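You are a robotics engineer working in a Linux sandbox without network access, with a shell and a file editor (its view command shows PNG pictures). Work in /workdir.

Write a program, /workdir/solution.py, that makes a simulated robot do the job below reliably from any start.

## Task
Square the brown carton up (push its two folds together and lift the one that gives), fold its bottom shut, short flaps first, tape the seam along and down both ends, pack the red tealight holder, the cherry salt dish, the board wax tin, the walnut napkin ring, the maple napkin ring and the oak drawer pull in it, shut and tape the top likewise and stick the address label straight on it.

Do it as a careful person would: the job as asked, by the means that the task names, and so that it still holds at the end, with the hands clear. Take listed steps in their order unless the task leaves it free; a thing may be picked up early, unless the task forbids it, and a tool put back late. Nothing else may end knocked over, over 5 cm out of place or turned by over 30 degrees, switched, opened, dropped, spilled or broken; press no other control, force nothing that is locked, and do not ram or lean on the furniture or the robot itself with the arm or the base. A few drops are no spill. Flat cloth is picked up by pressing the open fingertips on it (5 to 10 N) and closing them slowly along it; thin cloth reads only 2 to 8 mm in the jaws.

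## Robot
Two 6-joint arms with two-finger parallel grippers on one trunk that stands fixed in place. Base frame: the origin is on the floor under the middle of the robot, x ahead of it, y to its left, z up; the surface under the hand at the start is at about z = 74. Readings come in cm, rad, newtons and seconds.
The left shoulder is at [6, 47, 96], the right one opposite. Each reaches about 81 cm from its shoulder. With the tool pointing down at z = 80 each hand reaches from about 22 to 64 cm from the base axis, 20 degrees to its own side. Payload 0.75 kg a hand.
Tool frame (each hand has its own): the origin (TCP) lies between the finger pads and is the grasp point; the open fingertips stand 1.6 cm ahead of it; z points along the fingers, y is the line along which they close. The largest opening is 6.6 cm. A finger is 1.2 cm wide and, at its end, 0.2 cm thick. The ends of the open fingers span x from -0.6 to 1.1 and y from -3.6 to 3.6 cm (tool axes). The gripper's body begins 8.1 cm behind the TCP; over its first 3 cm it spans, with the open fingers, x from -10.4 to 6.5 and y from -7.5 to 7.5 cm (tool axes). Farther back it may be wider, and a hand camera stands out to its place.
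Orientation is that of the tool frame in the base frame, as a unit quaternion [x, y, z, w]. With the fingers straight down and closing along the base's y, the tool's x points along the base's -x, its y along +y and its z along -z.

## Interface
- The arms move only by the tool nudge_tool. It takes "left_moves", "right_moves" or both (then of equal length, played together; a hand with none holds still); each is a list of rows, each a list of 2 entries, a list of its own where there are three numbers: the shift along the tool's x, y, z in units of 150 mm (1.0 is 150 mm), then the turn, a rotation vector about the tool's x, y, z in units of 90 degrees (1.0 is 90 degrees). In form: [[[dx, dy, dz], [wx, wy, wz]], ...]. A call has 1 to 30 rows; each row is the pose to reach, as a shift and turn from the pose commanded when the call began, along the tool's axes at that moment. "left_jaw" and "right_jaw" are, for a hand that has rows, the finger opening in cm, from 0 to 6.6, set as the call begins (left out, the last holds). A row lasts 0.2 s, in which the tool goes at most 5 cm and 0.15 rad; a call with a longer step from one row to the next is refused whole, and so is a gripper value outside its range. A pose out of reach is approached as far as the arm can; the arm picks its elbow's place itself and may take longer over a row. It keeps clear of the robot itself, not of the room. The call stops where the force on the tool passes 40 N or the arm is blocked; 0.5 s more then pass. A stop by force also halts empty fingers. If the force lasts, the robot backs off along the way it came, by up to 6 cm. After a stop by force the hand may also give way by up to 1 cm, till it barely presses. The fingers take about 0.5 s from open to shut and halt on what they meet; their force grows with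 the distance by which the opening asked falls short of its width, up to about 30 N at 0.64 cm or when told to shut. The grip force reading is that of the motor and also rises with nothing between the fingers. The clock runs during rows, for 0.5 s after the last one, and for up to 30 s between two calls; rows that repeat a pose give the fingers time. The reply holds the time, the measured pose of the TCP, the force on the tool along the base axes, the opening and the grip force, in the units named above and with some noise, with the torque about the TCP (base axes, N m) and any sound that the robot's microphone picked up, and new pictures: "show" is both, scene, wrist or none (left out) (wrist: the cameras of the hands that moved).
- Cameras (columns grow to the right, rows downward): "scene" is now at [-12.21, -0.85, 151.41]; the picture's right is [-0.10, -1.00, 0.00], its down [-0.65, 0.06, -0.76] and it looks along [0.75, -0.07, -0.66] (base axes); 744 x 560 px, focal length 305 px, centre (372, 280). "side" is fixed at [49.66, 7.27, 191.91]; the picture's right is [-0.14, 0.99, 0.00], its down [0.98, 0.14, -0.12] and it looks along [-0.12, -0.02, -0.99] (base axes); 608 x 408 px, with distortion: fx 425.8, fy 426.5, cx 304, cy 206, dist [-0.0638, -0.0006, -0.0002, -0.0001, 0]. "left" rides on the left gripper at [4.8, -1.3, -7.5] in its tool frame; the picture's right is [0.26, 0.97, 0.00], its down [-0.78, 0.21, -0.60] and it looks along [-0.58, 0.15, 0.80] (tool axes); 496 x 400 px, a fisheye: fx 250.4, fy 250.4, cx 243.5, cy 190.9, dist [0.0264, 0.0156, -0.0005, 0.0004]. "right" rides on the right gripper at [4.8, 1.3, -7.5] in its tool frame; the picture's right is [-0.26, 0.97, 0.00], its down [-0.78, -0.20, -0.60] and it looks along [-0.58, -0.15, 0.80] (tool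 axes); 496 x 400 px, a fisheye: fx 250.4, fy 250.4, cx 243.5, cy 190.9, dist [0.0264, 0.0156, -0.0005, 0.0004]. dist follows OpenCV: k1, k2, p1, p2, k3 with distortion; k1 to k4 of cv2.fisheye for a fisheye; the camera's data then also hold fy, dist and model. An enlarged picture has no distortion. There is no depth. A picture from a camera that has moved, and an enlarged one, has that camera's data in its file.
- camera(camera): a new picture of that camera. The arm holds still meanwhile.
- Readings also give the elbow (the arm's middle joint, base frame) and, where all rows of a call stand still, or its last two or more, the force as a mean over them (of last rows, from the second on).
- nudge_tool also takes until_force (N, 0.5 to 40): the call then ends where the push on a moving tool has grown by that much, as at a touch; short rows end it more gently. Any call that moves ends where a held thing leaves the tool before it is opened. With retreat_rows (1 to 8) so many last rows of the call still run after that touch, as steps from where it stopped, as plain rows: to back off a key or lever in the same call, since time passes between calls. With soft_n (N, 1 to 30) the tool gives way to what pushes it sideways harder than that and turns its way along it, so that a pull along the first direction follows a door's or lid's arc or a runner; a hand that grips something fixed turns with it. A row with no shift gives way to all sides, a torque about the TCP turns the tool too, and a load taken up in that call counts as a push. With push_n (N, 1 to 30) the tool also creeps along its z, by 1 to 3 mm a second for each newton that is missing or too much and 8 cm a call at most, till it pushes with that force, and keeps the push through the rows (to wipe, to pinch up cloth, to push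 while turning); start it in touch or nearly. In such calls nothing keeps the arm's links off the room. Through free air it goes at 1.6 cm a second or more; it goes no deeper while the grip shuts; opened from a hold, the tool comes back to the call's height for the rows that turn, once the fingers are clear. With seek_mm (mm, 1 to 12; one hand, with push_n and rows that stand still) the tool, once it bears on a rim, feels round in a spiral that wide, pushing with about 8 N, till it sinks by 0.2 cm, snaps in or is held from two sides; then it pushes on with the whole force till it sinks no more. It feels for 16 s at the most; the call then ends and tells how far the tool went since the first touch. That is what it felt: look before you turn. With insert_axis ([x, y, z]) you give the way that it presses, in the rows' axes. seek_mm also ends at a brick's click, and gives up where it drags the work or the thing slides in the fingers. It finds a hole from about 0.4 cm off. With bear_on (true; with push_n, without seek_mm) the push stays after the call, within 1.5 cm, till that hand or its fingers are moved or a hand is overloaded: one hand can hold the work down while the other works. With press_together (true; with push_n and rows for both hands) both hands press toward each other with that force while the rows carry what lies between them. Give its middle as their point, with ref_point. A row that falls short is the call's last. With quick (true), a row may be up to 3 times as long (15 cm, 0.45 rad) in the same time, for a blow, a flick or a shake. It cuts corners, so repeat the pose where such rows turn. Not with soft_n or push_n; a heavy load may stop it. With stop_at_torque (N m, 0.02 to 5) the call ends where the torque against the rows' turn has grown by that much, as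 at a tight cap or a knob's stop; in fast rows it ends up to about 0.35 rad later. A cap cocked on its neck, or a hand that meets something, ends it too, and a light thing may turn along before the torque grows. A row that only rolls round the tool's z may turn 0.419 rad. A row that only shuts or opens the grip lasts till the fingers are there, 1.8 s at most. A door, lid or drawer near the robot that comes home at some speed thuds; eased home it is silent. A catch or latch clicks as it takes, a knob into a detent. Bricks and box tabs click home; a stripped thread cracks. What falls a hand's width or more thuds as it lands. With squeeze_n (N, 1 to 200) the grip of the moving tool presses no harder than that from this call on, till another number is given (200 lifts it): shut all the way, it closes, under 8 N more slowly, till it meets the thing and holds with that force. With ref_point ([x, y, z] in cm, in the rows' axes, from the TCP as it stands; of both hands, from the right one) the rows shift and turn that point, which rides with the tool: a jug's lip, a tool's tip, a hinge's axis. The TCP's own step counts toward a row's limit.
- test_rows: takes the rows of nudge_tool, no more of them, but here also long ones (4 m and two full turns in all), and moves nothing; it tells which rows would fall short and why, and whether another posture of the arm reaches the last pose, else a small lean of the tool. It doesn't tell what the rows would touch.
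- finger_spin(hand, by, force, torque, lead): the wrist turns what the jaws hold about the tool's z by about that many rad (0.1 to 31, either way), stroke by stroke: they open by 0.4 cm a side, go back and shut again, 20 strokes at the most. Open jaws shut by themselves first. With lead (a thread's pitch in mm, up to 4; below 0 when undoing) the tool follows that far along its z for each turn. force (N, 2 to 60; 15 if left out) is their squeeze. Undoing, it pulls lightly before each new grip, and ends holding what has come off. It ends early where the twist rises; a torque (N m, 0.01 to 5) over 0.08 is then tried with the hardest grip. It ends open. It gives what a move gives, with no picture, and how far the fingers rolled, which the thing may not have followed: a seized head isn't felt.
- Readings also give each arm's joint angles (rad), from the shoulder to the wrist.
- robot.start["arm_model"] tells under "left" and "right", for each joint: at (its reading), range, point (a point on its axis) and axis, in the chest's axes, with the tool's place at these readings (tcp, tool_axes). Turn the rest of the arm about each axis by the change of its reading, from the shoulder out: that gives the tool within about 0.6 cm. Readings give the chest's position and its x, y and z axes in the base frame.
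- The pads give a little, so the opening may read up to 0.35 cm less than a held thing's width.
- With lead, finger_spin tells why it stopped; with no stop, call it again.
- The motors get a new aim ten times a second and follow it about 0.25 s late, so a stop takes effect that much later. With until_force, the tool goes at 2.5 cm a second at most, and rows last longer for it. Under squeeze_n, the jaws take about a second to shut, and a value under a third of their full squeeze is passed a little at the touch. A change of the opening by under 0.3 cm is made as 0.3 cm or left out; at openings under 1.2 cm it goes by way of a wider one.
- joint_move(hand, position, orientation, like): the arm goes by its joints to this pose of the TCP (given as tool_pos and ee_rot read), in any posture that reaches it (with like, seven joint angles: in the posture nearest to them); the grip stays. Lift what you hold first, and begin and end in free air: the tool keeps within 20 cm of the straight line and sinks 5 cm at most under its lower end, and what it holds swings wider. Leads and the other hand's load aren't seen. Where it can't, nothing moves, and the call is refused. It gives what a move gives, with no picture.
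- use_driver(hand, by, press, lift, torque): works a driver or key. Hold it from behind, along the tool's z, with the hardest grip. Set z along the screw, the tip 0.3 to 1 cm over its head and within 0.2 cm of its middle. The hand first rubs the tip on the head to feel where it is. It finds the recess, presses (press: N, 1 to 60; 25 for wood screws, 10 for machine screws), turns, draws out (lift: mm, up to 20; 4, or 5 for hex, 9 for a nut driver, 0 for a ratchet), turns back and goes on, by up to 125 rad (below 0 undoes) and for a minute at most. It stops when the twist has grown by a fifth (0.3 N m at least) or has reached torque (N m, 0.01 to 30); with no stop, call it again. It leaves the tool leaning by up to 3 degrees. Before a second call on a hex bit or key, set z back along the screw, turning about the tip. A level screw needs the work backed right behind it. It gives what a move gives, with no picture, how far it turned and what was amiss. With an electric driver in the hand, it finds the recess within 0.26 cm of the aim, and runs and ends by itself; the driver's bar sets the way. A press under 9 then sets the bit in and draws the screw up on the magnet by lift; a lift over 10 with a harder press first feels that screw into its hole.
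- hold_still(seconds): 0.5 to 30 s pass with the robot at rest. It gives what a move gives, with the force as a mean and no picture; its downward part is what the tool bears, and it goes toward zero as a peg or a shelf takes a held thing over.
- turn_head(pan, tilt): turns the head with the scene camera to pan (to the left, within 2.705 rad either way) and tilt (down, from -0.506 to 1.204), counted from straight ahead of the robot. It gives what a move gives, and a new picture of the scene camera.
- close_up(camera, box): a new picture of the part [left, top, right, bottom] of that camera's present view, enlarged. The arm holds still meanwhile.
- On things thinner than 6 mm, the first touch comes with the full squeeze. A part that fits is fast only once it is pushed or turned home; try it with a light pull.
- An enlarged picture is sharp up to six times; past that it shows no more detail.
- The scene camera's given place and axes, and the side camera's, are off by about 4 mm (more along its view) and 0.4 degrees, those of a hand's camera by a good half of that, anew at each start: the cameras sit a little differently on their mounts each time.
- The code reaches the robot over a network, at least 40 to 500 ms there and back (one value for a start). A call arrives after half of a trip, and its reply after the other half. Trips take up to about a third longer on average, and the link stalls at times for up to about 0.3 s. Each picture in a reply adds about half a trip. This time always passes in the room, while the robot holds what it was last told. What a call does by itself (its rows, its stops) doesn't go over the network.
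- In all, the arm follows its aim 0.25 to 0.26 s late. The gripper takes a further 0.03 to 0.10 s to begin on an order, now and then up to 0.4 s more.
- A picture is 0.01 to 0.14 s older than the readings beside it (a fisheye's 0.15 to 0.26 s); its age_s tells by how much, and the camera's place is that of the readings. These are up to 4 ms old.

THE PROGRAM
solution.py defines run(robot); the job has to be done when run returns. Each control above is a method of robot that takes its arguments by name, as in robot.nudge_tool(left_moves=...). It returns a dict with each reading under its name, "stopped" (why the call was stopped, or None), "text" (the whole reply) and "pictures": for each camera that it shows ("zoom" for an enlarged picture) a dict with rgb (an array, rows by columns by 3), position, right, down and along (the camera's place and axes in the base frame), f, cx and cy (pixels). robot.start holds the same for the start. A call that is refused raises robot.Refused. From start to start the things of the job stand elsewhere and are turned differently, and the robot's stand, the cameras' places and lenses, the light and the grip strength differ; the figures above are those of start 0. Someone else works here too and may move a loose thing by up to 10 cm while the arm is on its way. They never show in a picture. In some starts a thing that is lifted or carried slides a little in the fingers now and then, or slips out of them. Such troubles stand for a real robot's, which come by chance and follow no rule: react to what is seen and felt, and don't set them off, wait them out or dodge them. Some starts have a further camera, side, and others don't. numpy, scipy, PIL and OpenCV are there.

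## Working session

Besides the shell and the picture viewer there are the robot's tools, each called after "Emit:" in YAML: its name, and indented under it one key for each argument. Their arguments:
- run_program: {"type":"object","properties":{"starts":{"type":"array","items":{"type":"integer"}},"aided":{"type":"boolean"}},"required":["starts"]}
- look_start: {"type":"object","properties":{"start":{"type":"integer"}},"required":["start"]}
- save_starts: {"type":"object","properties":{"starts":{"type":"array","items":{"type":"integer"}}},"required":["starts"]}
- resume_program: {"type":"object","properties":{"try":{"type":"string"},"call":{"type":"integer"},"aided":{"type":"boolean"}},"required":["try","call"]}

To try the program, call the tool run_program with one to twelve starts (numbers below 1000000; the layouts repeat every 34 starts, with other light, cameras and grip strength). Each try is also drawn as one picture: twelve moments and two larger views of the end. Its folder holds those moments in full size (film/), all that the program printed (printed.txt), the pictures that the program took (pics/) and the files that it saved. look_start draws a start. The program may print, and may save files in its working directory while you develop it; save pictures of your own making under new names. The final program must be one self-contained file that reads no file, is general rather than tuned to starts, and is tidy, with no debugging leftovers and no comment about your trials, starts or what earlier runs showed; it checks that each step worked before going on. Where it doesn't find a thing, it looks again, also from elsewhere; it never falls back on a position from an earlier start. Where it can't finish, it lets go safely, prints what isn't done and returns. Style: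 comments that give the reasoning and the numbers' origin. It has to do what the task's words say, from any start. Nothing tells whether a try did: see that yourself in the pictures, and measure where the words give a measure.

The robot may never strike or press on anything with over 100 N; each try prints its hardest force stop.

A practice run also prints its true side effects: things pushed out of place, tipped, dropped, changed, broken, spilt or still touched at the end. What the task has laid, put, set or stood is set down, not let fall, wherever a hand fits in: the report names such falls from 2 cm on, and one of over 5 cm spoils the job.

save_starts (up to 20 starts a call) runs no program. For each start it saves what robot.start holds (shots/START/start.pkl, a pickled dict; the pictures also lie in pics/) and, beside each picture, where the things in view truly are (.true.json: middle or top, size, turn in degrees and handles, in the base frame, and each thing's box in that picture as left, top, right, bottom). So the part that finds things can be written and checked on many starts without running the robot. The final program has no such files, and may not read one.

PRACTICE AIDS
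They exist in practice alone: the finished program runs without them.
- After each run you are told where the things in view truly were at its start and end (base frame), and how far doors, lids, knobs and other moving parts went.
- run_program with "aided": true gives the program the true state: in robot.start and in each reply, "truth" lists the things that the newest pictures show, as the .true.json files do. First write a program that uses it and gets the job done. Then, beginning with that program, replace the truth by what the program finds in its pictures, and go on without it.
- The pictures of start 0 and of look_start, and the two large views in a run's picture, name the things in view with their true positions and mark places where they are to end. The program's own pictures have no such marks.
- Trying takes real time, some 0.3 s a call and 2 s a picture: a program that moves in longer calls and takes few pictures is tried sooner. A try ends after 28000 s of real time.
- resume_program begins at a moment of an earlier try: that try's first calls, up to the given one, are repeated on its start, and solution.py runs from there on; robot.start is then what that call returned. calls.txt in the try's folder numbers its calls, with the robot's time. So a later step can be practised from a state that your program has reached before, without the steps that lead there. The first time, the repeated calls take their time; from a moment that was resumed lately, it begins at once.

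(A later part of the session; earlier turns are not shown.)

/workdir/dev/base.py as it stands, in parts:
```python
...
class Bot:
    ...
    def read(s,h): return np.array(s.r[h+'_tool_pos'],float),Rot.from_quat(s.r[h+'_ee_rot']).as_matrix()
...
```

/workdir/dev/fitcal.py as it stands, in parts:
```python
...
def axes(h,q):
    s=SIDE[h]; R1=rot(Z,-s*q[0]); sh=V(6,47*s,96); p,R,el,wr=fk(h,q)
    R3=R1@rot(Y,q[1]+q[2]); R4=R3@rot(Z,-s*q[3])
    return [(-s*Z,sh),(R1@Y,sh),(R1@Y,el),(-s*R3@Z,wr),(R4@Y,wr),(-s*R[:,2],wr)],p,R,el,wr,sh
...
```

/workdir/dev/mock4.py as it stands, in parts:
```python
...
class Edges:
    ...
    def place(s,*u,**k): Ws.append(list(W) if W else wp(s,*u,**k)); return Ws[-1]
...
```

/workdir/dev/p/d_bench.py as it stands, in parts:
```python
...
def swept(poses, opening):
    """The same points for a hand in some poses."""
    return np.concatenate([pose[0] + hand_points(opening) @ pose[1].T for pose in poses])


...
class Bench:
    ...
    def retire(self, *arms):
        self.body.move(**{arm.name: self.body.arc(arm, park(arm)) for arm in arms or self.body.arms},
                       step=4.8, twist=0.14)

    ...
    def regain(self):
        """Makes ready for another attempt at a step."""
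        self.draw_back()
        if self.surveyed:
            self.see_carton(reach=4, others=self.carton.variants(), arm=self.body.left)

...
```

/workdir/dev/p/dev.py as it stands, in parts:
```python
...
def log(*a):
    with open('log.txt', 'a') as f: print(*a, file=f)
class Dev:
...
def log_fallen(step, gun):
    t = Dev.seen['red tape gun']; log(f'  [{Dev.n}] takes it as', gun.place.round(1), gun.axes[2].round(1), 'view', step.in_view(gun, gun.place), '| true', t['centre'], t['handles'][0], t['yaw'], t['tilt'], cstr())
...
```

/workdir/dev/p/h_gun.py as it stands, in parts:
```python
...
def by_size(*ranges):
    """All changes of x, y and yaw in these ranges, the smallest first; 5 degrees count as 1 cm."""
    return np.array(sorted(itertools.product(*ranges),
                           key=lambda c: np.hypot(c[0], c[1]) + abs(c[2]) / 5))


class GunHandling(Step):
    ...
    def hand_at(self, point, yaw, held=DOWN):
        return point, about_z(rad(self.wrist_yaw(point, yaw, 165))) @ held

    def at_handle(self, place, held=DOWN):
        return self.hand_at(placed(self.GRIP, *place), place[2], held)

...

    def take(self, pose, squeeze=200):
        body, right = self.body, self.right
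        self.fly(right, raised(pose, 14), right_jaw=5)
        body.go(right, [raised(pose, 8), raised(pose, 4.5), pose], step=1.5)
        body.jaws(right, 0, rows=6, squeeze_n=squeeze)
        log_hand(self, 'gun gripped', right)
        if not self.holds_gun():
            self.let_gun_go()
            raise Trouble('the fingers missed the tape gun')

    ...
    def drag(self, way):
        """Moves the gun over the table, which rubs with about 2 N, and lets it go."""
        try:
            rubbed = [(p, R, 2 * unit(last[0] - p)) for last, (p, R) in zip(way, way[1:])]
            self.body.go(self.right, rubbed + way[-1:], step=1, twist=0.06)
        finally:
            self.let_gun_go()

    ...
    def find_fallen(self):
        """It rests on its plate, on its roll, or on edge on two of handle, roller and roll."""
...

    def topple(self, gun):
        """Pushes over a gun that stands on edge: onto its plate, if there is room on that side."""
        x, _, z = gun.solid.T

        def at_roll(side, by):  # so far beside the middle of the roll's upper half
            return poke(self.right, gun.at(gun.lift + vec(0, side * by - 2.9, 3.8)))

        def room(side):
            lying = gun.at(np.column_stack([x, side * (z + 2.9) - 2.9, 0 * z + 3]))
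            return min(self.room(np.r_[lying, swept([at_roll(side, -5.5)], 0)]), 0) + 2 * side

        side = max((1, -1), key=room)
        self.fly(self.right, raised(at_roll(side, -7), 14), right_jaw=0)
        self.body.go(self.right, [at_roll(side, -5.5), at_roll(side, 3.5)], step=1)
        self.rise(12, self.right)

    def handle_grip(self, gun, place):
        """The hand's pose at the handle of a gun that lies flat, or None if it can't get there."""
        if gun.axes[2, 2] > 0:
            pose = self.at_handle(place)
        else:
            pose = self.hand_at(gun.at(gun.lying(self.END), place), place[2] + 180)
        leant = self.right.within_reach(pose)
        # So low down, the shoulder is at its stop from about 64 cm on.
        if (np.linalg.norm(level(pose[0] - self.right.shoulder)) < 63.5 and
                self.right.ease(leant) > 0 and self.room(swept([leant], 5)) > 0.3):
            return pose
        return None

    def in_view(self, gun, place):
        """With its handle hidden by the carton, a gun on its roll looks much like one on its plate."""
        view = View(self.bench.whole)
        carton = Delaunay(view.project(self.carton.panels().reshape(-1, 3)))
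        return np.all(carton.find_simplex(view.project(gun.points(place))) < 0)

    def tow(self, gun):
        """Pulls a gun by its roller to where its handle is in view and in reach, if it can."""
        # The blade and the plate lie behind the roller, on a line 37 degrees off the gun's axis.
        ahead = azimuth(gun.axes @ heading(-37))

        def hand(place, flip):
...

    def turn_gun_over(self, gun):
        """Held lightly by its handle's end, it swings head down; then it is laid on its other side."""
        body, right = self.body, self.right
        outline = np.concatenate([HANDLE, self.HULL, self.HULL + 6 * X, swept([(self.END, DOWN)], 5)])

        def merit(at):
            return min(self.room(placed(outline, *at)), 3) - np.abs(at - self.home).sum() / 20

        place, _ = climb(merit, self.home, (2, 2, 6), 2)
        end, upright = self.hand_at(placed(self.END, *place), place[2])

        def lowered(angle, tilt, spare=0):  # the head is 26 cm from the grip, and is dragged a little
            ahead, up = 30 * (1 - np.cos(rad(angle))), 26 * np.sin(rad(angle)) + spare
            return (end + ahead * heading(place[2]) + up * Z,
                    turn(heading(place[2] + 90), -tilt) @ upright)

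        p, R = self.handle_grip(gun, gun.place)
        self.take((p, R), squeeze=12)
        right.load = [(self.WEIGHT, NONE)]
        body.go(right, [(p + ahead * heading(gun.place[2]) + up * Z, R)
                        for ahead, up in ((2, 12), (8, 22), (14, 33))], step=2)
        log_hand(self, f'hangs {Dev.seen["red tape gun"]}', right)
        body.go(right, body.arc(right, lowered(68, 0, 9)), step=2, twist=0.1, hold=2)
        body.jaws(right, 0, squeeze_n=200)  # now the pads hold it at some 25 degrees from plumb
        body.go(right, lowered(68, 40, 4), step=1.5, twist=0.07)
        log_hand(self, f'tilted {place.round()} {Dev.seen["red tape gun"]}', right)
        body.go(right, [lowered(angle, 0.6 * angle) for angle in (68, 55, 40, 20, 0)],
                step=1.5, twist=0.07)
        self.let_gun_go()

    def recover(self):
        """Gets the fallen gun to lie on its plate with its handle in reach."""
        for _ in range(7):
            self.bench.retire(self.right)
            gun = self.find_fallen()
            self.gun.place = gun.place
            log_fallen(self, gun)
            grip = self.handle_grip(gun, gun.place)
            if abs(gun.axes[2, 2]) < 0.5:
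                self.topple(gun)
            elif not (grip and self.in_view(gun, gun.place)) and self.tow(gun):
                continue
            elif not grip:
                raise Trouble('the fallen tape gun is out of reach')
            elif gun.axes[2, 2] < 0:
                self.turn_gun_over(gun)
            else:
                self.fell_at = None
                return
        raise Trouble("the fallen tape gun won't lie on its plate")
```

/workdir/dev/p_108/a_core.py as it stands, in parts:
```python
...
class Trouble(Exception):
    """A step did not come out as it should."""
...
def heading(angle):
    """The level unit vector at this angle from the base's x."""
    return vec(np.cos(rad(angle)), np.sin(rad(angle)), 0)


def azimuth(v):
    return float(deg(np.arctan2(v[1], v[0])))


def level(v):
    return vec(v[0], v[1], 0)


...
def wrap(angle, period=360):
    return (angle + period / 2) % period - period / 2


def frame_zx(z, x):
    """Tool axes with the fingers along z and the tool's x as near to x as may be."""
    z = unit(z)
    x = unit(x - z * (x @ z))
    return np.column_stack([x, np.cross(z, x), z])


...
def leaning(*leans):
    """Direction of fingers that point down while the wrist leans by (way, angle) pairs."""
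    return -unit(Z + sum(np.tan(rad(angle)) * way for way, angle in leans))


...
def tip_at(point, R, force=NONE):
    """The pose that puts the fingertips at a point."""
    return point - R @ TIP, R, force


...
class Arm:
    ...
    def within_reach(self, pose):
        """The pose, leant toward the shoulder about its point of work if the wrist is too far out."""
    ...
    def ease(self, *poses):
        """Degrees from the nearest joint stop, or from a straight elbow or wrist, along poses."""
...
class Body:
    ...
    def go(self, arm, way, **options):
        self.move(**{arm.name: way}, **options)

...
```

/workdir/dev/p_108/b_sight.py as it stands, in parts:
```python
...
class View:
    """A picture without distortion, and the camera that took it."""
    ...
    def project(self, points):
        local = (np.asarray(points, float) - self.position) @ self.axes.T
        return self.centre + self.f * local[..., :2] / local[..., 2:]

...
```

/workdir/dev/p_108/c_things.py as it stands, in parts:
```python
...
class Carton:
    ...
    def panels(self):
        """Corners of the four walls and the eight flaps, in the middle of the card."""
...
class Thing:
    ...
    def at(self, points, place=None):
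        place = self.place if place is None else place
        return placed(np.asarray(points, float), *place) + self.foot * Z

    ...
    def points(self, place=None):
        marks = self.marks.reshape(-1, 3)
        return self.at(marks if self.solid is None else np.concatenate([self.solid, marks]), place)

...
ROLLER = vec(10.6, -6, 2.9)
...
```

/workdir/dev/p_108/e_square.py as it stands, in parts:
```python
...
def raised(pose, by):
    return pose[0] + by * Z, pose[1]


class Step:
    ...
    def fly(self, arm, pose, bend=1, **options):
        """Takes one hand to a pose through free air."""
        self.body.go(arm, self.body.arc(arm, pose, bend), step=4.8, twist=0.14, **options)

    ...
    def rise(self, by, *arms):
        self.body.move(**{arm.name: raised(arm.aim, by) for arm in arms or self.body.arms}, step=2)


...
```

View /tmp/m.png

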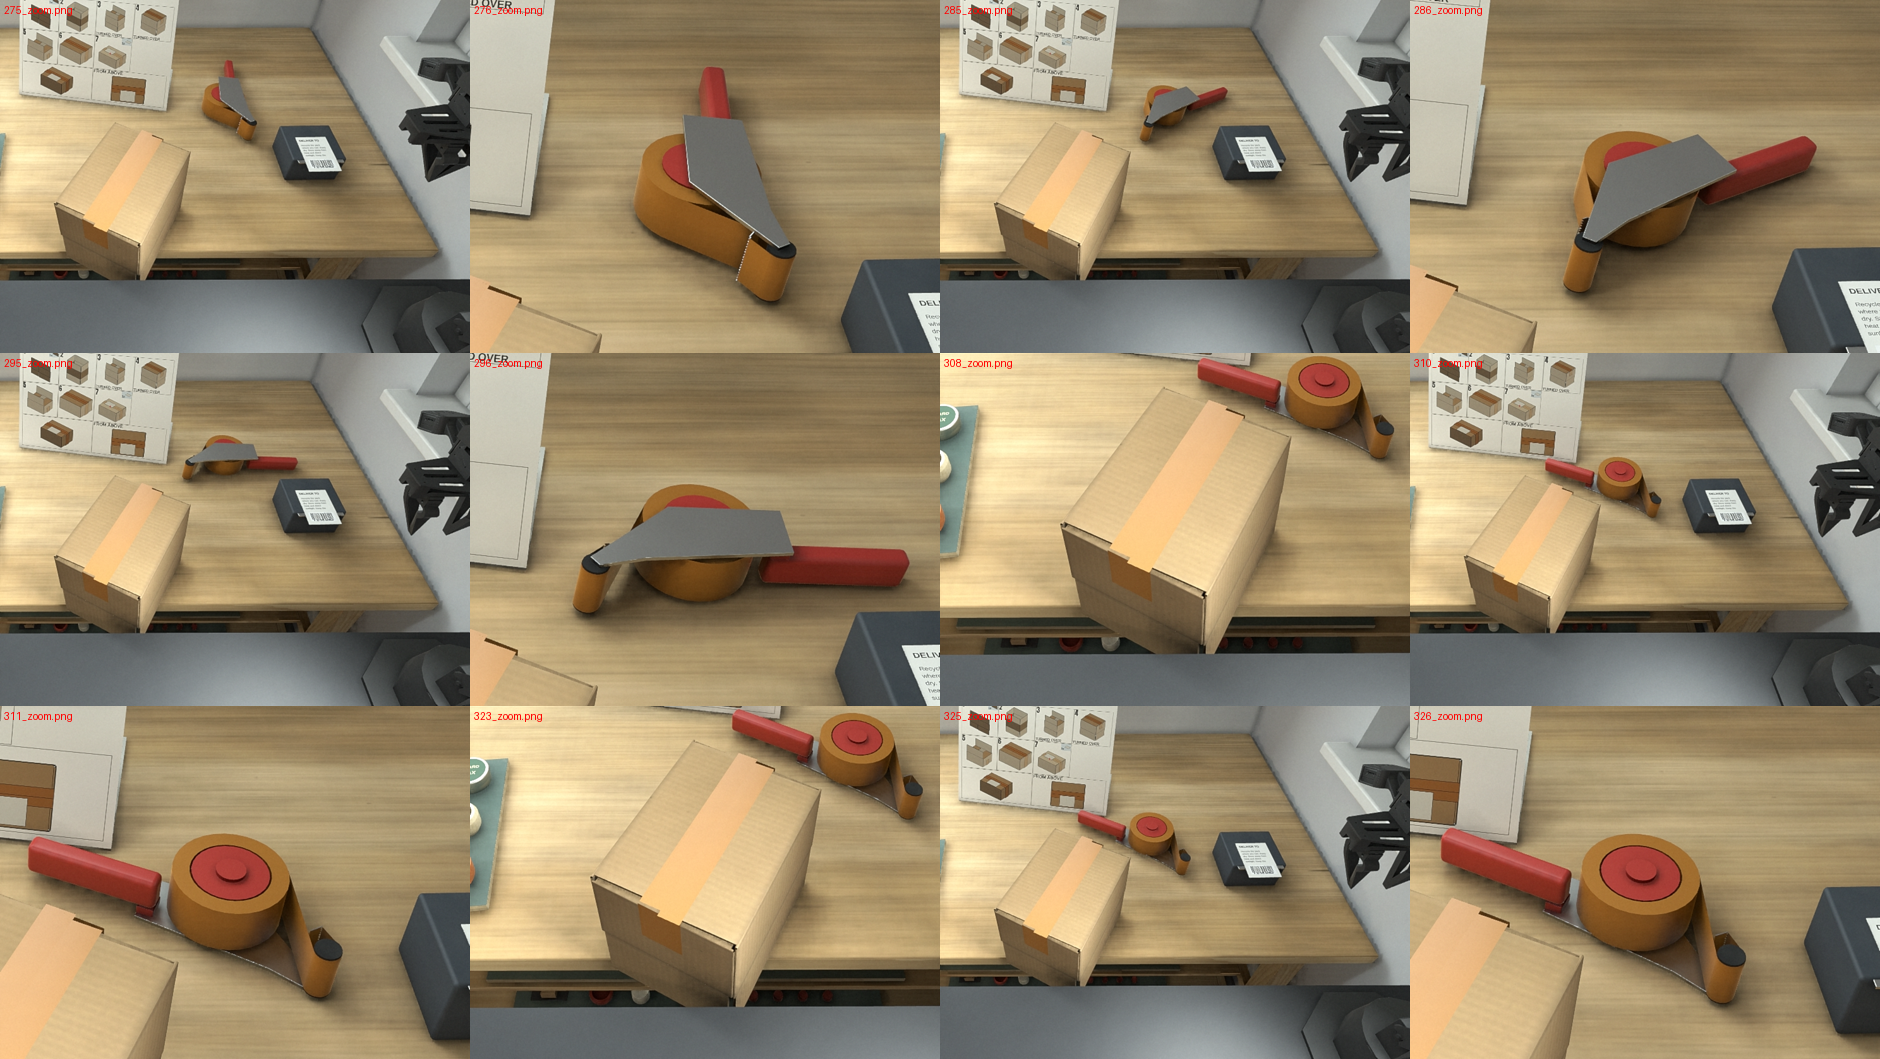

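```bash
cd /workdir/dev/p; python3 - <<'E'
s=open('h_gun.py').read()
a=s.index("    def topple(self, gun):"); b=s.index("    def turn_gun_over(self, gun):")
new='''    def topple(self, gun):
        """Pushes over a gun that stands on edge: onto its plate, if there is room on that side."""
        x, _, z = gun.solid.T
        hub = gun.at(gun.lying(2.9 * Z))

        # The fingers lean, so that only their tips touch the roll, and rub upward. A level push
        # would hold that side down by its friction, and the gun would slide instead.
        def pushing(side):
            way = side * heading(gun.place[2] + 90)
            R = frame_zx(leaning((-way, 35)), -way)
            return [self.right.within_reach(tip_at(hub + ahead * way + up * Z, R))
                    for ahead, up in ((-5, 1.2), (4, 5))]

        def merit(side):
            lying = gun.at(np.column_stack([x, side * (z + 2.9) - 2.9, 0 * z + 3]))
            room = self.room(np.r_[lying, swept(pushing(side), 0)])
            return min(room, 0) + min(self.right.ease(*pushing(side)), 0) + 2 * side

        way = pushing(max((1, -1), key=merit))
        self.fly(self.right, raised(way[0], 14), right_jaw=0)
        self.body.go(self.right, way, step=1)
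        self.rise(12, self.right)

    def at_end(self, gun, place):
        """The hand's pose at the end of a flat gun's handle."""
        return self.hand_at(gun.at(gun.lying(self.END), place), place[2] + 180 * (gun.axes[2, 2] < 0))

    def at_roller(self, gun, place, lean, aside):
        """Fingers slant across the roller from the shoulder's side, so that they can't miss it."""
        roller = gun.at(gun.lying(ROLLER), place) + 0.4 * Z
        # The blade and the plate lie behind the roller, on a line 37 degrees off the gun's axis.
        ahead = place[2] + azimuth(gun.axes @ heading(-37))
        off = wrap(azimuth(self.right.shoulder - roller) + aside - ahead)
        out = heading(ahead + np.clip(off, -45, 45))
        return roller, frame_zx(leaning((out, lean)), out)

    def in_view(self, gun, place):
        """With its handle hidden by the carton, a gun on its roll looks much like one on its plate."""
        view = View(self.bench.whole)
        carton = Delaunay(view.project(self.carton.panels().reshape(-1, 3)))
        return np.all(carton.find_simplex(view.project(gun.points(place))) < 0)

    def lack(self, gun, place):
        """How many cm too far out the handle of a flat gun is; 1 more if hidden, 5 if hemmed in."""
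        # So low down, the shoulder is at its stop from about 64 cm on. To be turned over, the gun
        # has to be nearer still, or its weight would stall the shoulder.
        on_plate = gun.axes[2, 2] > 0
        pose, reach = (self.at_handle(place), 63.5) if on_plate else (self.at_end(gun, place), 58)
        beyond = np.linalg.norm(level(pose[0] - self.right.shoulder)) - reach
        pose = self.right.within_reach(pose)
        free = self.right.ease(pose) > 0 and self.room(swept([pose], 5)) > 0.3
        return max(beyond, 0) + (not self.in_view(gun, place)) + 5 * (not free)

    def tow(self, gun):
        """Pulls a flat gun to where it lacks least. Tells whether there was a way to a better place."""
        def way(grip, places):
            return [self.right.within_reach(grip(gun, place)) for place in places]

        def room(grip, places):  # of the hand, less than none if it can't get there
            poses = way(grip, places)
            return min(self.room(swept(poses, 4.5)), 1) if self.right.ease(*poses) > 0 else -9

        grips = [partial(self.at_roller, lean=lean, aside=aside)
                 for lean in (30, 55) for aside in (0, -40, 40)] + [self.at_end]
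        grips = sorted(((room(grip, [gun.place]), grip) for grip in grips), key=lambda pair: -pair[0])
        tight = min(self.room(gun.points()[::2]), 1) - 0.5
        changes = by_size(range(-28, 13, 4), range(-28, 29, 4), range(-90, 91, 15))[1:]
        # It will lag behind the hand by some 2 cm.
        lacks = np.array([self.lack(gun, gun.place + change + (2, 2, 0)) for change in changes])
        for index in np.argsort(lacks, kind='stable')[:np.sum(lacks <= self.lack(gun, gun.place) * 0.7)]:
            places = gun.place + np.linspace(0, 1, 7)[:, None] * changes[index]
            if any(self.room(gun.points(place)[::2]) < tight for place in places[::-1]):
                continue
            for first, grip in grips:
                if first > -1.5 and room(grip, places) > first - 0.5:
                    log('  tow', changes[index], f'{lacks[index]:.1f} {first:.1f} {tight:.1f}', getattr(grip, 'keywords', 'end'))
                    self.take(way(grip, places)[0], opening=4.5)
                    self.drag(way(grip, places))
                    return True
        return False

'''
s=s[:a]+new+s[b:]
s=s.replace("        p, R = self.handle_grip(gun, gun.place)\n","        p, R = self.at_end(gun, gun.place)\n")
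s=s.replace('''    def take(self, pose, squeeze=200):
        body, right = self.body, self.right
        self.fly(right, raised(pose, 14), right_jaw=5)''','''    def take(self, pose, squeeze=200, opening=5):
        body, right = self.body, self.right
        self.fly(right, raised(pose, 14), right_jaw=opening)''')
a=s.index("    def recover(self):")
s=s[:a]+'''    def recover(self):
        """Gets the fallen gun to lie on its plate with its handle in reach."""
        for _ in range(8):
            self.bench.retire(self.right)
            gun = self.find_fallen()
            self.gun.place = gun.place
            log_fallen(self, gun)
            lack = self.lack(gun, gun.place)
            try:
                if abs(gun.axes[2, 2]) < 0.5:
                    self.topple(gun)
                elif lack and self.tow(gun):
                    continue
                elif lack > 3:
                    raise Trouble('the fallen tape gun is out of reach')
                elif gun.axes[2, 2] < 0:
                    self.turn_gun_over(gun)
                else:
                    self.fell_at = None
                    return
            except Halted:  # it has slipped out again, or has caught on something
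                log('  halted', Dev.n)
                self.bench.regain()
        raise Trouble("the fallen tape gun won't lie on its plate")
'''
open('h_gun.py','w').write(s)
E
cd /workdir/runs; grep -h "takes it as" 109_*/log.txt | wc -l; for d in 085_* 088_*; do [ -f $d/log.txt ] && grep -q "^DROP" $d/log.txt && { echo -n "$d: "; awk '/^DROP/{printf "D%s ",$2; f=1} /  fallen/&&f==1{l=$0} /LOST|BACK/{printf "%s; ",$1}' $d/log.txt; echo; }; done; grep -h -A12 "^DROP" 088_start1*/log.txt | head -30 | cut -c1-150
```

```text
39
085_start15: D0.35 BACK; D0.8 BACK; D0.0 
085_start16: D0.35 
085_start18: D0.35 BACK; D0.8 
085_start20: D0.35 
085_start23: D0.35 BACK; D0.8 BACK; D0.0 
085_start25: D0.35 
085_start26: D0.35 
085_start29: D0.35 
085_start3: D0.35 BACK; D0.8 
088_start13: D0.57 BACK; D0.47 LOST; 
088_start15: D2.3 BACK; D3.83 LOST; 
088_start19: D1.52 BACK; D0.19 BACK; D4.79 LOST; 
088_start2: D1.05 BACK; D0.28 BACK; D0.46 LOST; 
088_start20: D0.08 BACK; D3.0 LOST; 
088_start22: D4.34 
088_start25: D3.5 BACK; D0.83 BACK; D3.13 LOST; 
088_start26: D1.11 LOST; 
088_start29: D0.97 BACK; D0.32 
088_start32: D1.16 BACK; 
088_start5: D2.82 BACK; D1.92 LOST; 
088_start8: D4.91 LOST; 
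DROP 0.57
RETRY gun slipped 191
  fallen [0.1  0.32 0.09 0.16 0.16] [ 44.3 -23.1 208.2] {'name': 'red tape gun', 'centre': [48.0, -22.1, 76.7], 'size': [30.7, 12.5, 5.8], 'yaw': -153
  fallen [0.13 0.32 0.08 0.13 0.13] [ 44.3 -23.2 208.5] {'name': 'red tape gun', 'centre': [48.0, -22.1, 76.7], 'size': [30.7, 12.5, 5.8], 'yaw': -153
  [200] gun gripped: r lag -0.1,0.1,-0.1 w 2.65 | C 34.5,-0.5,13.1 y-31 t90 w88
  [201] hangs {'name': 'red tape gun', 'centre': [48.7, -27.2, 76.7], 'size': [30.7, 12.5, 5.8], 'yaw': -151.0, 'tilt': 176, 'foot_top_z': [72.7, 80.8
  [204] tilted [ 47. -27. 354.] {'name': 'red tape gun', 'centre': [48.7, -27.2, 76.7], 'size': [30.7, 12.5, 5.8], 'yaw': -151.0, 'tilt': 176, 'foot_t
  fallen [0.12 0.37 0.1  0.15 0.15] [ 45.  -28.3 210.5] {'name': 'red tape gun', 'centre': [48.7, -27.2, 76.7], 'size': [30.7, 12.5, 5.8], 'yaw': -151
  fallen [0.12 0.31 0.08 0.11 0.14] [ 45.  -28.4 210.5] {'name': 'red tape gun', 'centre': [48.7, -27.2, 76.7], 'size': [30.7, 12.5, 5.8], 'yaw': -151
  [213] gun gripped: r lag -0.2,0.1,-0.3 w 2.21 | C 34.5,-0.5,13.1 y-31 t90 w88
  [214] hangs {'name': 'red tape gun', 'centre': [47.3, -28.1, 96.1], 'size': [30.7, 12.5, 5.8], 'yaw': 29.0, 'tilt': 83, 'foot_top_z': [80.5, 111.7],
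  [217] tilted [ 47. -27. 354.] {'name': 'red tape gun', 'centre': [55.9, -28.4, 92.6], 'size': [30.7, 12.5, 5.8], 'yaw': -7.0, 'tilt': 62, 'foot_top_
  fallen [0.35 0.18 0.11 0.2  0.08] [ 47.3 -26.4 353.8] {'name': 'red tape gun', 'centre': [43.8, -26.8, 76.9], 'size': [30.7, 12.5, 5.8], 'yaw': -6.0
--
DROP 0.47
RETRY gun slipped 237
  fallen [0.07 0.09 0.11 0.12 0.44] [ 49.3 -17.9  -1.4] {'name': 'red tape gun', 'centre': [53.3, -20.8, 78.9], 'size': [30.7, 12.5, 5.8], 'yaw': 178.
  fallen [0.07 0.09 0.1  0.12 0.44] [ 49.3 -17.8 358.6] {'name': 'red tape gun', 'centre': [53.3, -20.8, 78.9], 'size': [30.7, 12.5, 5.8], 'yaw': 178.
  fallen [0.05 0.05 0.12 0.09 0.16] [ 51.  -11.9 343.8] None
  fallen [0.05 0.03 0.14 0.1  0.09] [ 48.9 -16.7 159.9] None
  fallen [0.05 0.06 0.14 0.12 0.08] [ 49.7 -16.9 159.8] None
  fallen [0.05 0.05 0.12 0.1  0.16] [ 51.  -11.9 344. ] None
  fallen [0.1  0.13 0.07 0.08 0.15] [ 50.3 -12.3 344.4] None
  fallen [0.06 0.05 0.12 0.09 0.17] [ 51.  -11.8 343.6] None
  fallen [0.05 0.02 0.13 0.1  0.09] [ 48.9 -16.7 159.8] None
  fallen [0.05 0.06 0.14 0.11 0.08] [ 49.7 -16.9 159.8] None
  fallen [0.05 0.05 0.12 0.11 0.16] [ 51.  -11.9 344. ] None
--
DROP 2.3
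RETRY gun slipped 362
```

```bash
cd /workdir/dev; cat p/h_gun.py; cat g2.py
```

```text
# ---------------------------------------------------------------------------------------------
# Handling the tape gun
# ---------------------------------------------------------------------------------------------

def gun_axes(pitch, e):
    """The gun's own x, y and z when it stands over a line along e, its head down by the pitch."""
    x = e * np.cos(rad(pitch)) - Z * np.sin(rad(pitch))
    y = e * np.sin(rad(pitch)) + Z * np.cos(rad(pitch))
    return np.column_stack([x, y, np.cross(x, y)])


def tipped_gun(share, yaw):
    """Its axes on the way from lying on its plate (0) to standing at a pitch of 65 (1)."""
    lying = about_z(rad(yaw))
    return spin(share * spin_of(gun_axes(65, lying[:, 0]) @ lying.T)) @ lying


def by_size(*ranges):
    """All changes of x, y and yaw in these ranges, the smallest first; 5 degrees count as 1 cm."""
    return np.array(sorted(itertools.product(*ranges),
                           key=lambda c: np.hypot(c[0], c[1]) + abs(c[2]) / 5))


class GunHandling(Step):
    """Slides the lying gun about with the right hand, and gets it back if it has fallen."""

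    # In the gun's frame: the grip close behind the head, where the weight twists it least, a grip
    # at the handle's end, and the middle of the gun's 0.42 kg.
    GRIP, END, MIDDLE = vec(-9.1, -2.6, 2.3), vec(-15.5, -2.6, 3.1), vec(-1.9, -1, 2.4)
    WEIGHT = -0.42 * 9.81 * Z
    HULL = np.concatenate(HEAD)

    def __init__(self, bench):
        super().__init__(bench)
        self.gun = bench.gun
        self.home = None     # where it lay when the hand first took it
        self.fell_at = None  # where it has left the fingers, until it is found on its plate again

    def room(self, points):
        """The least distance from points (last but one axis) to the carton and the other things."""
        return np.minimum(self.bench.room(points, without=[self.gun]),
                          self.carton.distance(points).min(axis=-1))

    def wrist_yaw(self, point, yaw, most):
        """A yaw of the hand at a point, counted the way the wrist turns from the arm's heading."""
        outward = azimuth(point - self.right.shoulder)
        return outward + np.clip(wrap(yaw - outward), -most, most)

    def hand_at(self, point, yaw, held=DOWN):
        return point, about_z(rad(self.wrist_yaw(point, yaw, 165))) @ held

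    def at_handle(self, place, held=DOWN):
        return self.hand_at(placed(self.GRIP, *place), place[2], held)

    def holds_gun(self):
        return 1.5 < self.body.opening(self.right) < 3.2  # the handle is 2.2 cm wide, the roller 2.4

    def take(self, pose, squeeze=200, opening=5):
        body, right = self.body, self.right
        self.fly(right, raised(pose, 14), right_jaw=opening)
        body.go(right, [raised(pose, 8), raised(pose, 4.5), pose], step=1.5)
        body.jaws(right, 0, rows=6, squeeze_n=squeeze)
        log_hand(self, 'gun gripped', right)
        if not self.holds_gun():
            self.let_gun_go()
            raise Trouble('the fingers missed the tape gun')

    def grip_gun(self, held=DOWN):
        seen = None
        while seen is None or np.abs(self.gun.place - seen)[:2].max() > 1.5:
            seen = self.gun.place
            self.fly(self.right, raised(self.at_handle(seen, held), 14), right_jaw=5)
            self.bench.spot(self.gun)
        self.take(self.at_handle(self.gun.place, held))
        if self.home is None:
            self.home = self.gun.place.copy()

    def let_gun_go(self):
        self.right.load, self.right.push_at = [], TIP
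        self.body.jaws(self.right, 5, squeeze_n=200)
        self.rise(14, self.right)

    def drag(self, way):
        """Moves the gun over the table, which rubs with about 2 N, and lets it go."""
        try:
            rubbed = [(p, R, 2 * unit(last[0] - p)) for last, (p, R) in zip(way, way[1:])]
            self.body.go(self.right, rubbed + way[-1:], step=1, twist=0.06)
        finally:
            self.let_gun_go()

    def route(self, goal):
        """Places by which the gun slides to a goal: straight on, or in a bow round other things."""
        gun = self.gun
        start, goal = (vec(x, y, self.wrist_yaw(placed(self.GRIP, x, y, yaw), yaw, 180))
                       for x, y, yaw in (gun.place, goal))
        shares = np.linspace(0, 1, 16)[:, None]
        waves = np.sin(np.pi * shares * (1, 2))
        hand = swept([(self.GRIP, DOWN)], 2.2)
        outline = np.concatenate([self.HULL[::2], gun.solid, gun.spots, hand[::2]])
        steps = vec(4, 4, 20, 2, 2, 10)

        def places(bow):
            return start + shares * (goal - start) + waves @ bow.reshape(2, 3)

        def merit(bow):
            room = self.room(np.array([gun.at(outline, place) for place in places(bow)]))
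            on_table = places(bow)[:, 0] - self.bench.front - 6
            return np.minimum(np.minimum(room, on_table), 1.5).sum() - 0.5 * np.abs(bow / steps).sum()

        across = left_of(goal - start) / max(np.linalg.norm(level(goal - start)), 1)
        bows = [climb(merit, np.r_[by * across, NONE], steps, 3) for by in (0, -12, 12)]
        return places(max(bows, key=lambda pair: pair[1])[0])

    def slide_gun(self, goal, slack=0.5):
        """Slides the gun to a place, unless it lies within slack cm of it. Tells whether it did."""
        if np.abs(self.gun.points(goal) - self.gun.points()).max() < slack:
            return False
        self.grip_gun()
        self.drag([self.at_handle(place) for place in self.route(goal)])
        self.gun.place = goal.copy()
        log_hand(self, f'gun slid {goal.round(1)} {Dev.seen["red tape gun"]["centre"]}', self.right)
        return True

    def slide_home(self):
        if self.home is None:
            return
        if self.fell_at is not None:
            self.recover()
        for _ in range(3):
            self.bench.spot(self.gun)
            if not self.slide_gun(self.home, 2):
                return
            self.bench.retire(self.right)
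        raise Trouble("the tape gun isn't back at its place")

    # ----- after a fall -----

    def find_fallen(self):
        """It rests on its plate, on its roll, or on edge on two of handle, roller and roll."""
        def guesses(edges, near, reach):
            for axes in (np.eye(3), turn(X, 180), *(gun_axes(pitch, X) for pitch in (-7, 130, 201))):
                gun = FallenGun(axes)
                gun.place, merit = gun.find(edges, near, reach)
                log('  fallen', gun.place.round(1), round(merit, 2)) if merit > 0.15 else None
                yield merit, gun

        def likeliest(found):
            return max(found, key=lambda pair: pair[0])

        right_half = self.bench.edges(block((25, -68, TABLE), (80, 25, TABLE)))
        merit, gun = likeliest(guesses(right_half, vec(52, -22), (28, 46)))
        near = gun.place[:2] if merit > 0.12 else self.fell_at[:2]
        looks = self.bench.looks(vec(*near, TABLE) + block((-8, -8, 0), (8, 8, 8)), 8.0, self.right)
        for edges, reach in looks:
            merit, gun = likeliest([(merit, gun), *guesses(edges, near, (reach, reach))])
            if merit > 0.22:
                break
        if merit < 0.1:  # between the two, it is probably half hidden by the carton
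            raise Trouble("the fallen tape gun can't be seen")
        return gun

    def topple(self, gun):
        """Pushes over a gun that stands on edge: onto its plate, if there is room on that side."""
        x, _, z = gun.solid.T
        hub = gun.at(gun.lying(2.9 * Z))

        # The fingers lean, so that only their tips touch the roll, and rub upward. A level push
        # would hold that side down by its friction, and the gun would slide instead.
        def pushing(side):
            way = side * heading(gun.place[2] + 90)
            R = frame_zx(leaning((-way, 35)), -way)
            return [self.right.within_reach(tip_at(hub + ahead * way + up * Z, R))
                    for ahead, up in ((-5, 1.2), (4, 5))]

        def merit(side):
            lying = gun.at(np.column_stack([x, side * (z + 2.9) - 2.9, 0 * z + 3]))
            room = self.room(np.r_[lying, swept(pushing(side), 0)])
            return min(room, 0) + min(self.right.ease(*pushing(side)), 0) + 2 * side

        way = pushing(max((1, -1), key=merit))
        self.fly(self.right, raised(way[0], 14), right_jaw=0)
        self.body.go(self.right, way, step=1)
        self.rise(12, self.right)

    def at_end(self, gun, place):
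        """The hand's pose at the end of a flat gun's handle."""
        return self.hand_at(gun.at(gun.lying(self.END), place), place[2] + 180 * (gun.axes[2, 2] < 0))

    def at_roller(self, gun, place, lean, aside):
        """Fingers slant across the roller from the shoulder's side, so that they can't miss it."""
        roller = gun.at(gun.lying(ROLLER), place) + 0.4 * Z
        # The blade and the plate lie behind the roller, on a line 37 degrees off the gun's axis.
        ahead = place[2] + azimuth(gun.axes @ heading(-37))
        off = wrap(azimuth(self.right.shoulder - roller) + aside - ahead)
        out = heading(ahead + np.clip(off, -45, 45))
        return roller, frame_zx(leaning((out, lean)), out)

    def in_view(self, gun, place):
        """With its handle hidden by the carton, a gun on its roll looks much like one on its plate."""
        view = View(self.bench.whole)
        carton = Delaunay(view.project(self.carton.panels().reshape(-1, 3)))
        return np.all(carton.find_simplex(view.project(gun.points(place))) < 0)

    def lack(self, gun, place):
        """How many cm too far out the handle of a flat gun is; 1 more if hidden, 5 if hemmed in."""
        # So low down, the shoulder is at its stop from about 64 cm on. To be turned over, the gun
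        # has to be nearer still, or its weight would stall the shoulder.
        on_plate = gun.axes[2, 2] > 0
        pose, reach = (self.at_handle(place), 63.5) if on_plate else (self.at_end(gun, place), 58)
        beyond = np.linalg.norm(level(pose[0] - self.right.shoulder)) - reach
        pose = self.right.within_reach(pose)
        free = self.right.ease(pose) > 0 and self.room(swept([pose], 5)) > 0.3
        return max(beyond, 0) + (not self.in_view(gun, place)) + 5 * (not free)

    def tow(self, gun):
        """Pulls a flat gun to where it lacks least. Tells whether there was a way to a better place."""
        def way(grip, places):
            return [self.right.within_reach(grip(gun, place)) for place in places]

        def room(grip, places):  # of the hand, less than none if it can't get there
            poses = way(grip, places)
            return min(self.room(swept(poses, 4.5)), 1) if self.right.ease(*poses) > 0 else -9

        grips = [partial(self.at_roller, lean=lean, aside=aside)
                 for lean in (30, 55) for aside in (0, -40, 40)] + [self.at_end]
        grips = sorted(((room(grip, [gun.place]), grip) for grip in grips), key=lambda pair: -pair[0])
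        tight = min(self.room(gun.points()[::2]), 1) - 0.5
        changes = by_size(range(-28, 13, 4), range(-28, 29, 4), range(-90, 91, 15))[1:]
        # It will lag behind the hand by some 2 cm.
        lacks = np.array([self.lack(gun, gun.place + change + (2, 2, 0)) for change in changes])
        for index in np.argsort(lacks, kind='stable')[:np.sum(lacks <= self.lack(gun, gun.place) * 0.7)]:
            places = gun.place + np.linspace(0, 1, 7)[:, None] * changes[index]
            if any(self.room(gun.points(place)[::2]) < tight for place in places[::-1]):
                continue
            for first, grip in grips:
                if first > -1.5 and room(grip, places) > first - 0.5:
                    log('  tow', changes[index], f'{lacks[index]:.1f} {first:.1f} {tight:.1f}', getattr(grip, 'keywords', 'end'))
                    self.take(way(grip, places)[0], opening=4.5)
                    self.drag(way(grip, places))
                    return True
        return False

    def turn_gun_over(self, gun):
        """Held lightly by its handle's end, it swings head down; then it is laid on its other side."""
        body, right = self.body, self.right
        outline = np.concatenate([HANDLE, self.HULL, self.HULL + 6 * X, swept([(self.END, DOWN)], 5)])

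        def merit(at):
            return min(self.room(placed(outline, *at)), 3) - np.abs(at - self.home).sum() / 20

        place, _ = climb(merit, self.home, (2, 2, 6), 2)
        end, upright = self.hand_at(placed(self.END, *place), place[2])

        def lowered(angle, tilt, spare=0):  # the head is 26 cm from the grip, and is dragged a little
            ahead, up = 30 * (1 - np.cos(rad(angle))), 26 * np.sin(rad(angle)) + spare
            return (end + ahead * heading(place[2]) + up * Z,
                    turn(heading(place[2] + 90), -tilt) @ upright)

        p, R = self.at_end(gun, gun.place)
        self.take((p, R), squeeze=12)
        right.load = [(self.WEIGHT, NONE)]
        body.go(right, [(p + ahead * heading(gun.place[2]) + up * Z, R)
                        for ahead, up in ((2, 12), (8, 22), (14, 33))], step=2)
        log_hand(self, f'hangs {Dev.seen["red tape gun"]}', right)
        body.go(right, body.arc(right, lowered(68, 0, 9)), step=2, twist=0.1, hold=2)
        body.jaws(right, 0, squeeze_n=200)  # now the pads hold it at some 25 degrees from plumb
        body.go(right, lowered(68, 40, 4), step=1.5, twist=0.07)
        log_hand(self, f'tilted {place.round()} {Dev.seen["red tape gun"]}', right)
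        body.go(right, [lowered(angle, 0.6 * angle) for angle in (68, 55, 40, 20, 0)],
                step=1.5, twist=0.07)
        self.let_gun_go()

    def recover(self):
        """Gets the fallen gun to lie on its plate with its handle in reach."""
        for _ in range(8):
            self.bench.retire(self.right)
            gun = self.find_fallen()
            self.gun.place = gun.place
            log_fallen(self, gun)
            lack = self.lack(gun, gun.place)
            try:
                if abs(gun.axes[2, 2]) < 0.5:
                    self.topple(gun)
                elif lack and self.tow(gun):
                    continue
                elif lack > 3:
                    raise Trouble('the fallen tape gun is out of reach')
                elif gun.axes[2, 2] < 0:
                    self.turn_gun_over(gun)
                else:
                    self.fell_at = None
                    return
            except Halted:  # it has slipped out again, or has caught on something
                log('  halted', Dev.n)
                self.bench.regain()
        raise Trouble("the fallen tape gun won't lie on its plate")
from mock4 import *
import json; from PIL import Image
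np.set_printoptions(precision=1, suppress=True)
B=fake(13); d=json.load(open('/workdir/runs/108_start115/pics/'+sorted(f for f in os.listdir('/workdir/runs/108_start115/pics') if f.endswith('scene.json'))[-1])); d['rgb']=np.zeros((560,744,3)); B.whole=d
B.carton=Carton([38.5,-1.5,-26,90,52,88,52,88,0,0,0,0],ON_FLAPS); t=Taping(B); g['log']=print; B.body.tag='tape1'
for ax,pl in ((np.eye(3),(39.7,-17.7,238.4)),(np.eye(3),(39.5,-16,216)),(turn(X,180),(39.7,-16.1,157)),(np.eye(3),(60,-15,130)),(np.eye(3),(62,-25,130)),(turn(X,180),(64,-32.5,165.5))):
    G=FallenGun(ax); G.place=vec(*pl); B.gun.place=G.place
    print(pl,'grip',bool(t.handle_grip(G,G.place)),'view',t.in_view(G,G.place),'tow',t.tow(G)); B.retire()
for h in (ON_FLAPS,UPRIGHT):
  for pl in ((38.7,7.2,-52),(44,-8,-10),(32,-6,-45),(46,6,-30),(33,8,0)):
    B=fake(18); B.body.tag='x'; B.stand=vec(37,-1,-30); B.carton=Carton([*pl,90,52,88,52,88]+[0 if h==ON_FLAPS else 90]*4,h); g['log']=lambda *a:0; c=B.carton
    try: Turning(B).straighten(); e=''
    except Trouble as x: e=x
    print(h,pl,report(B),e)
```

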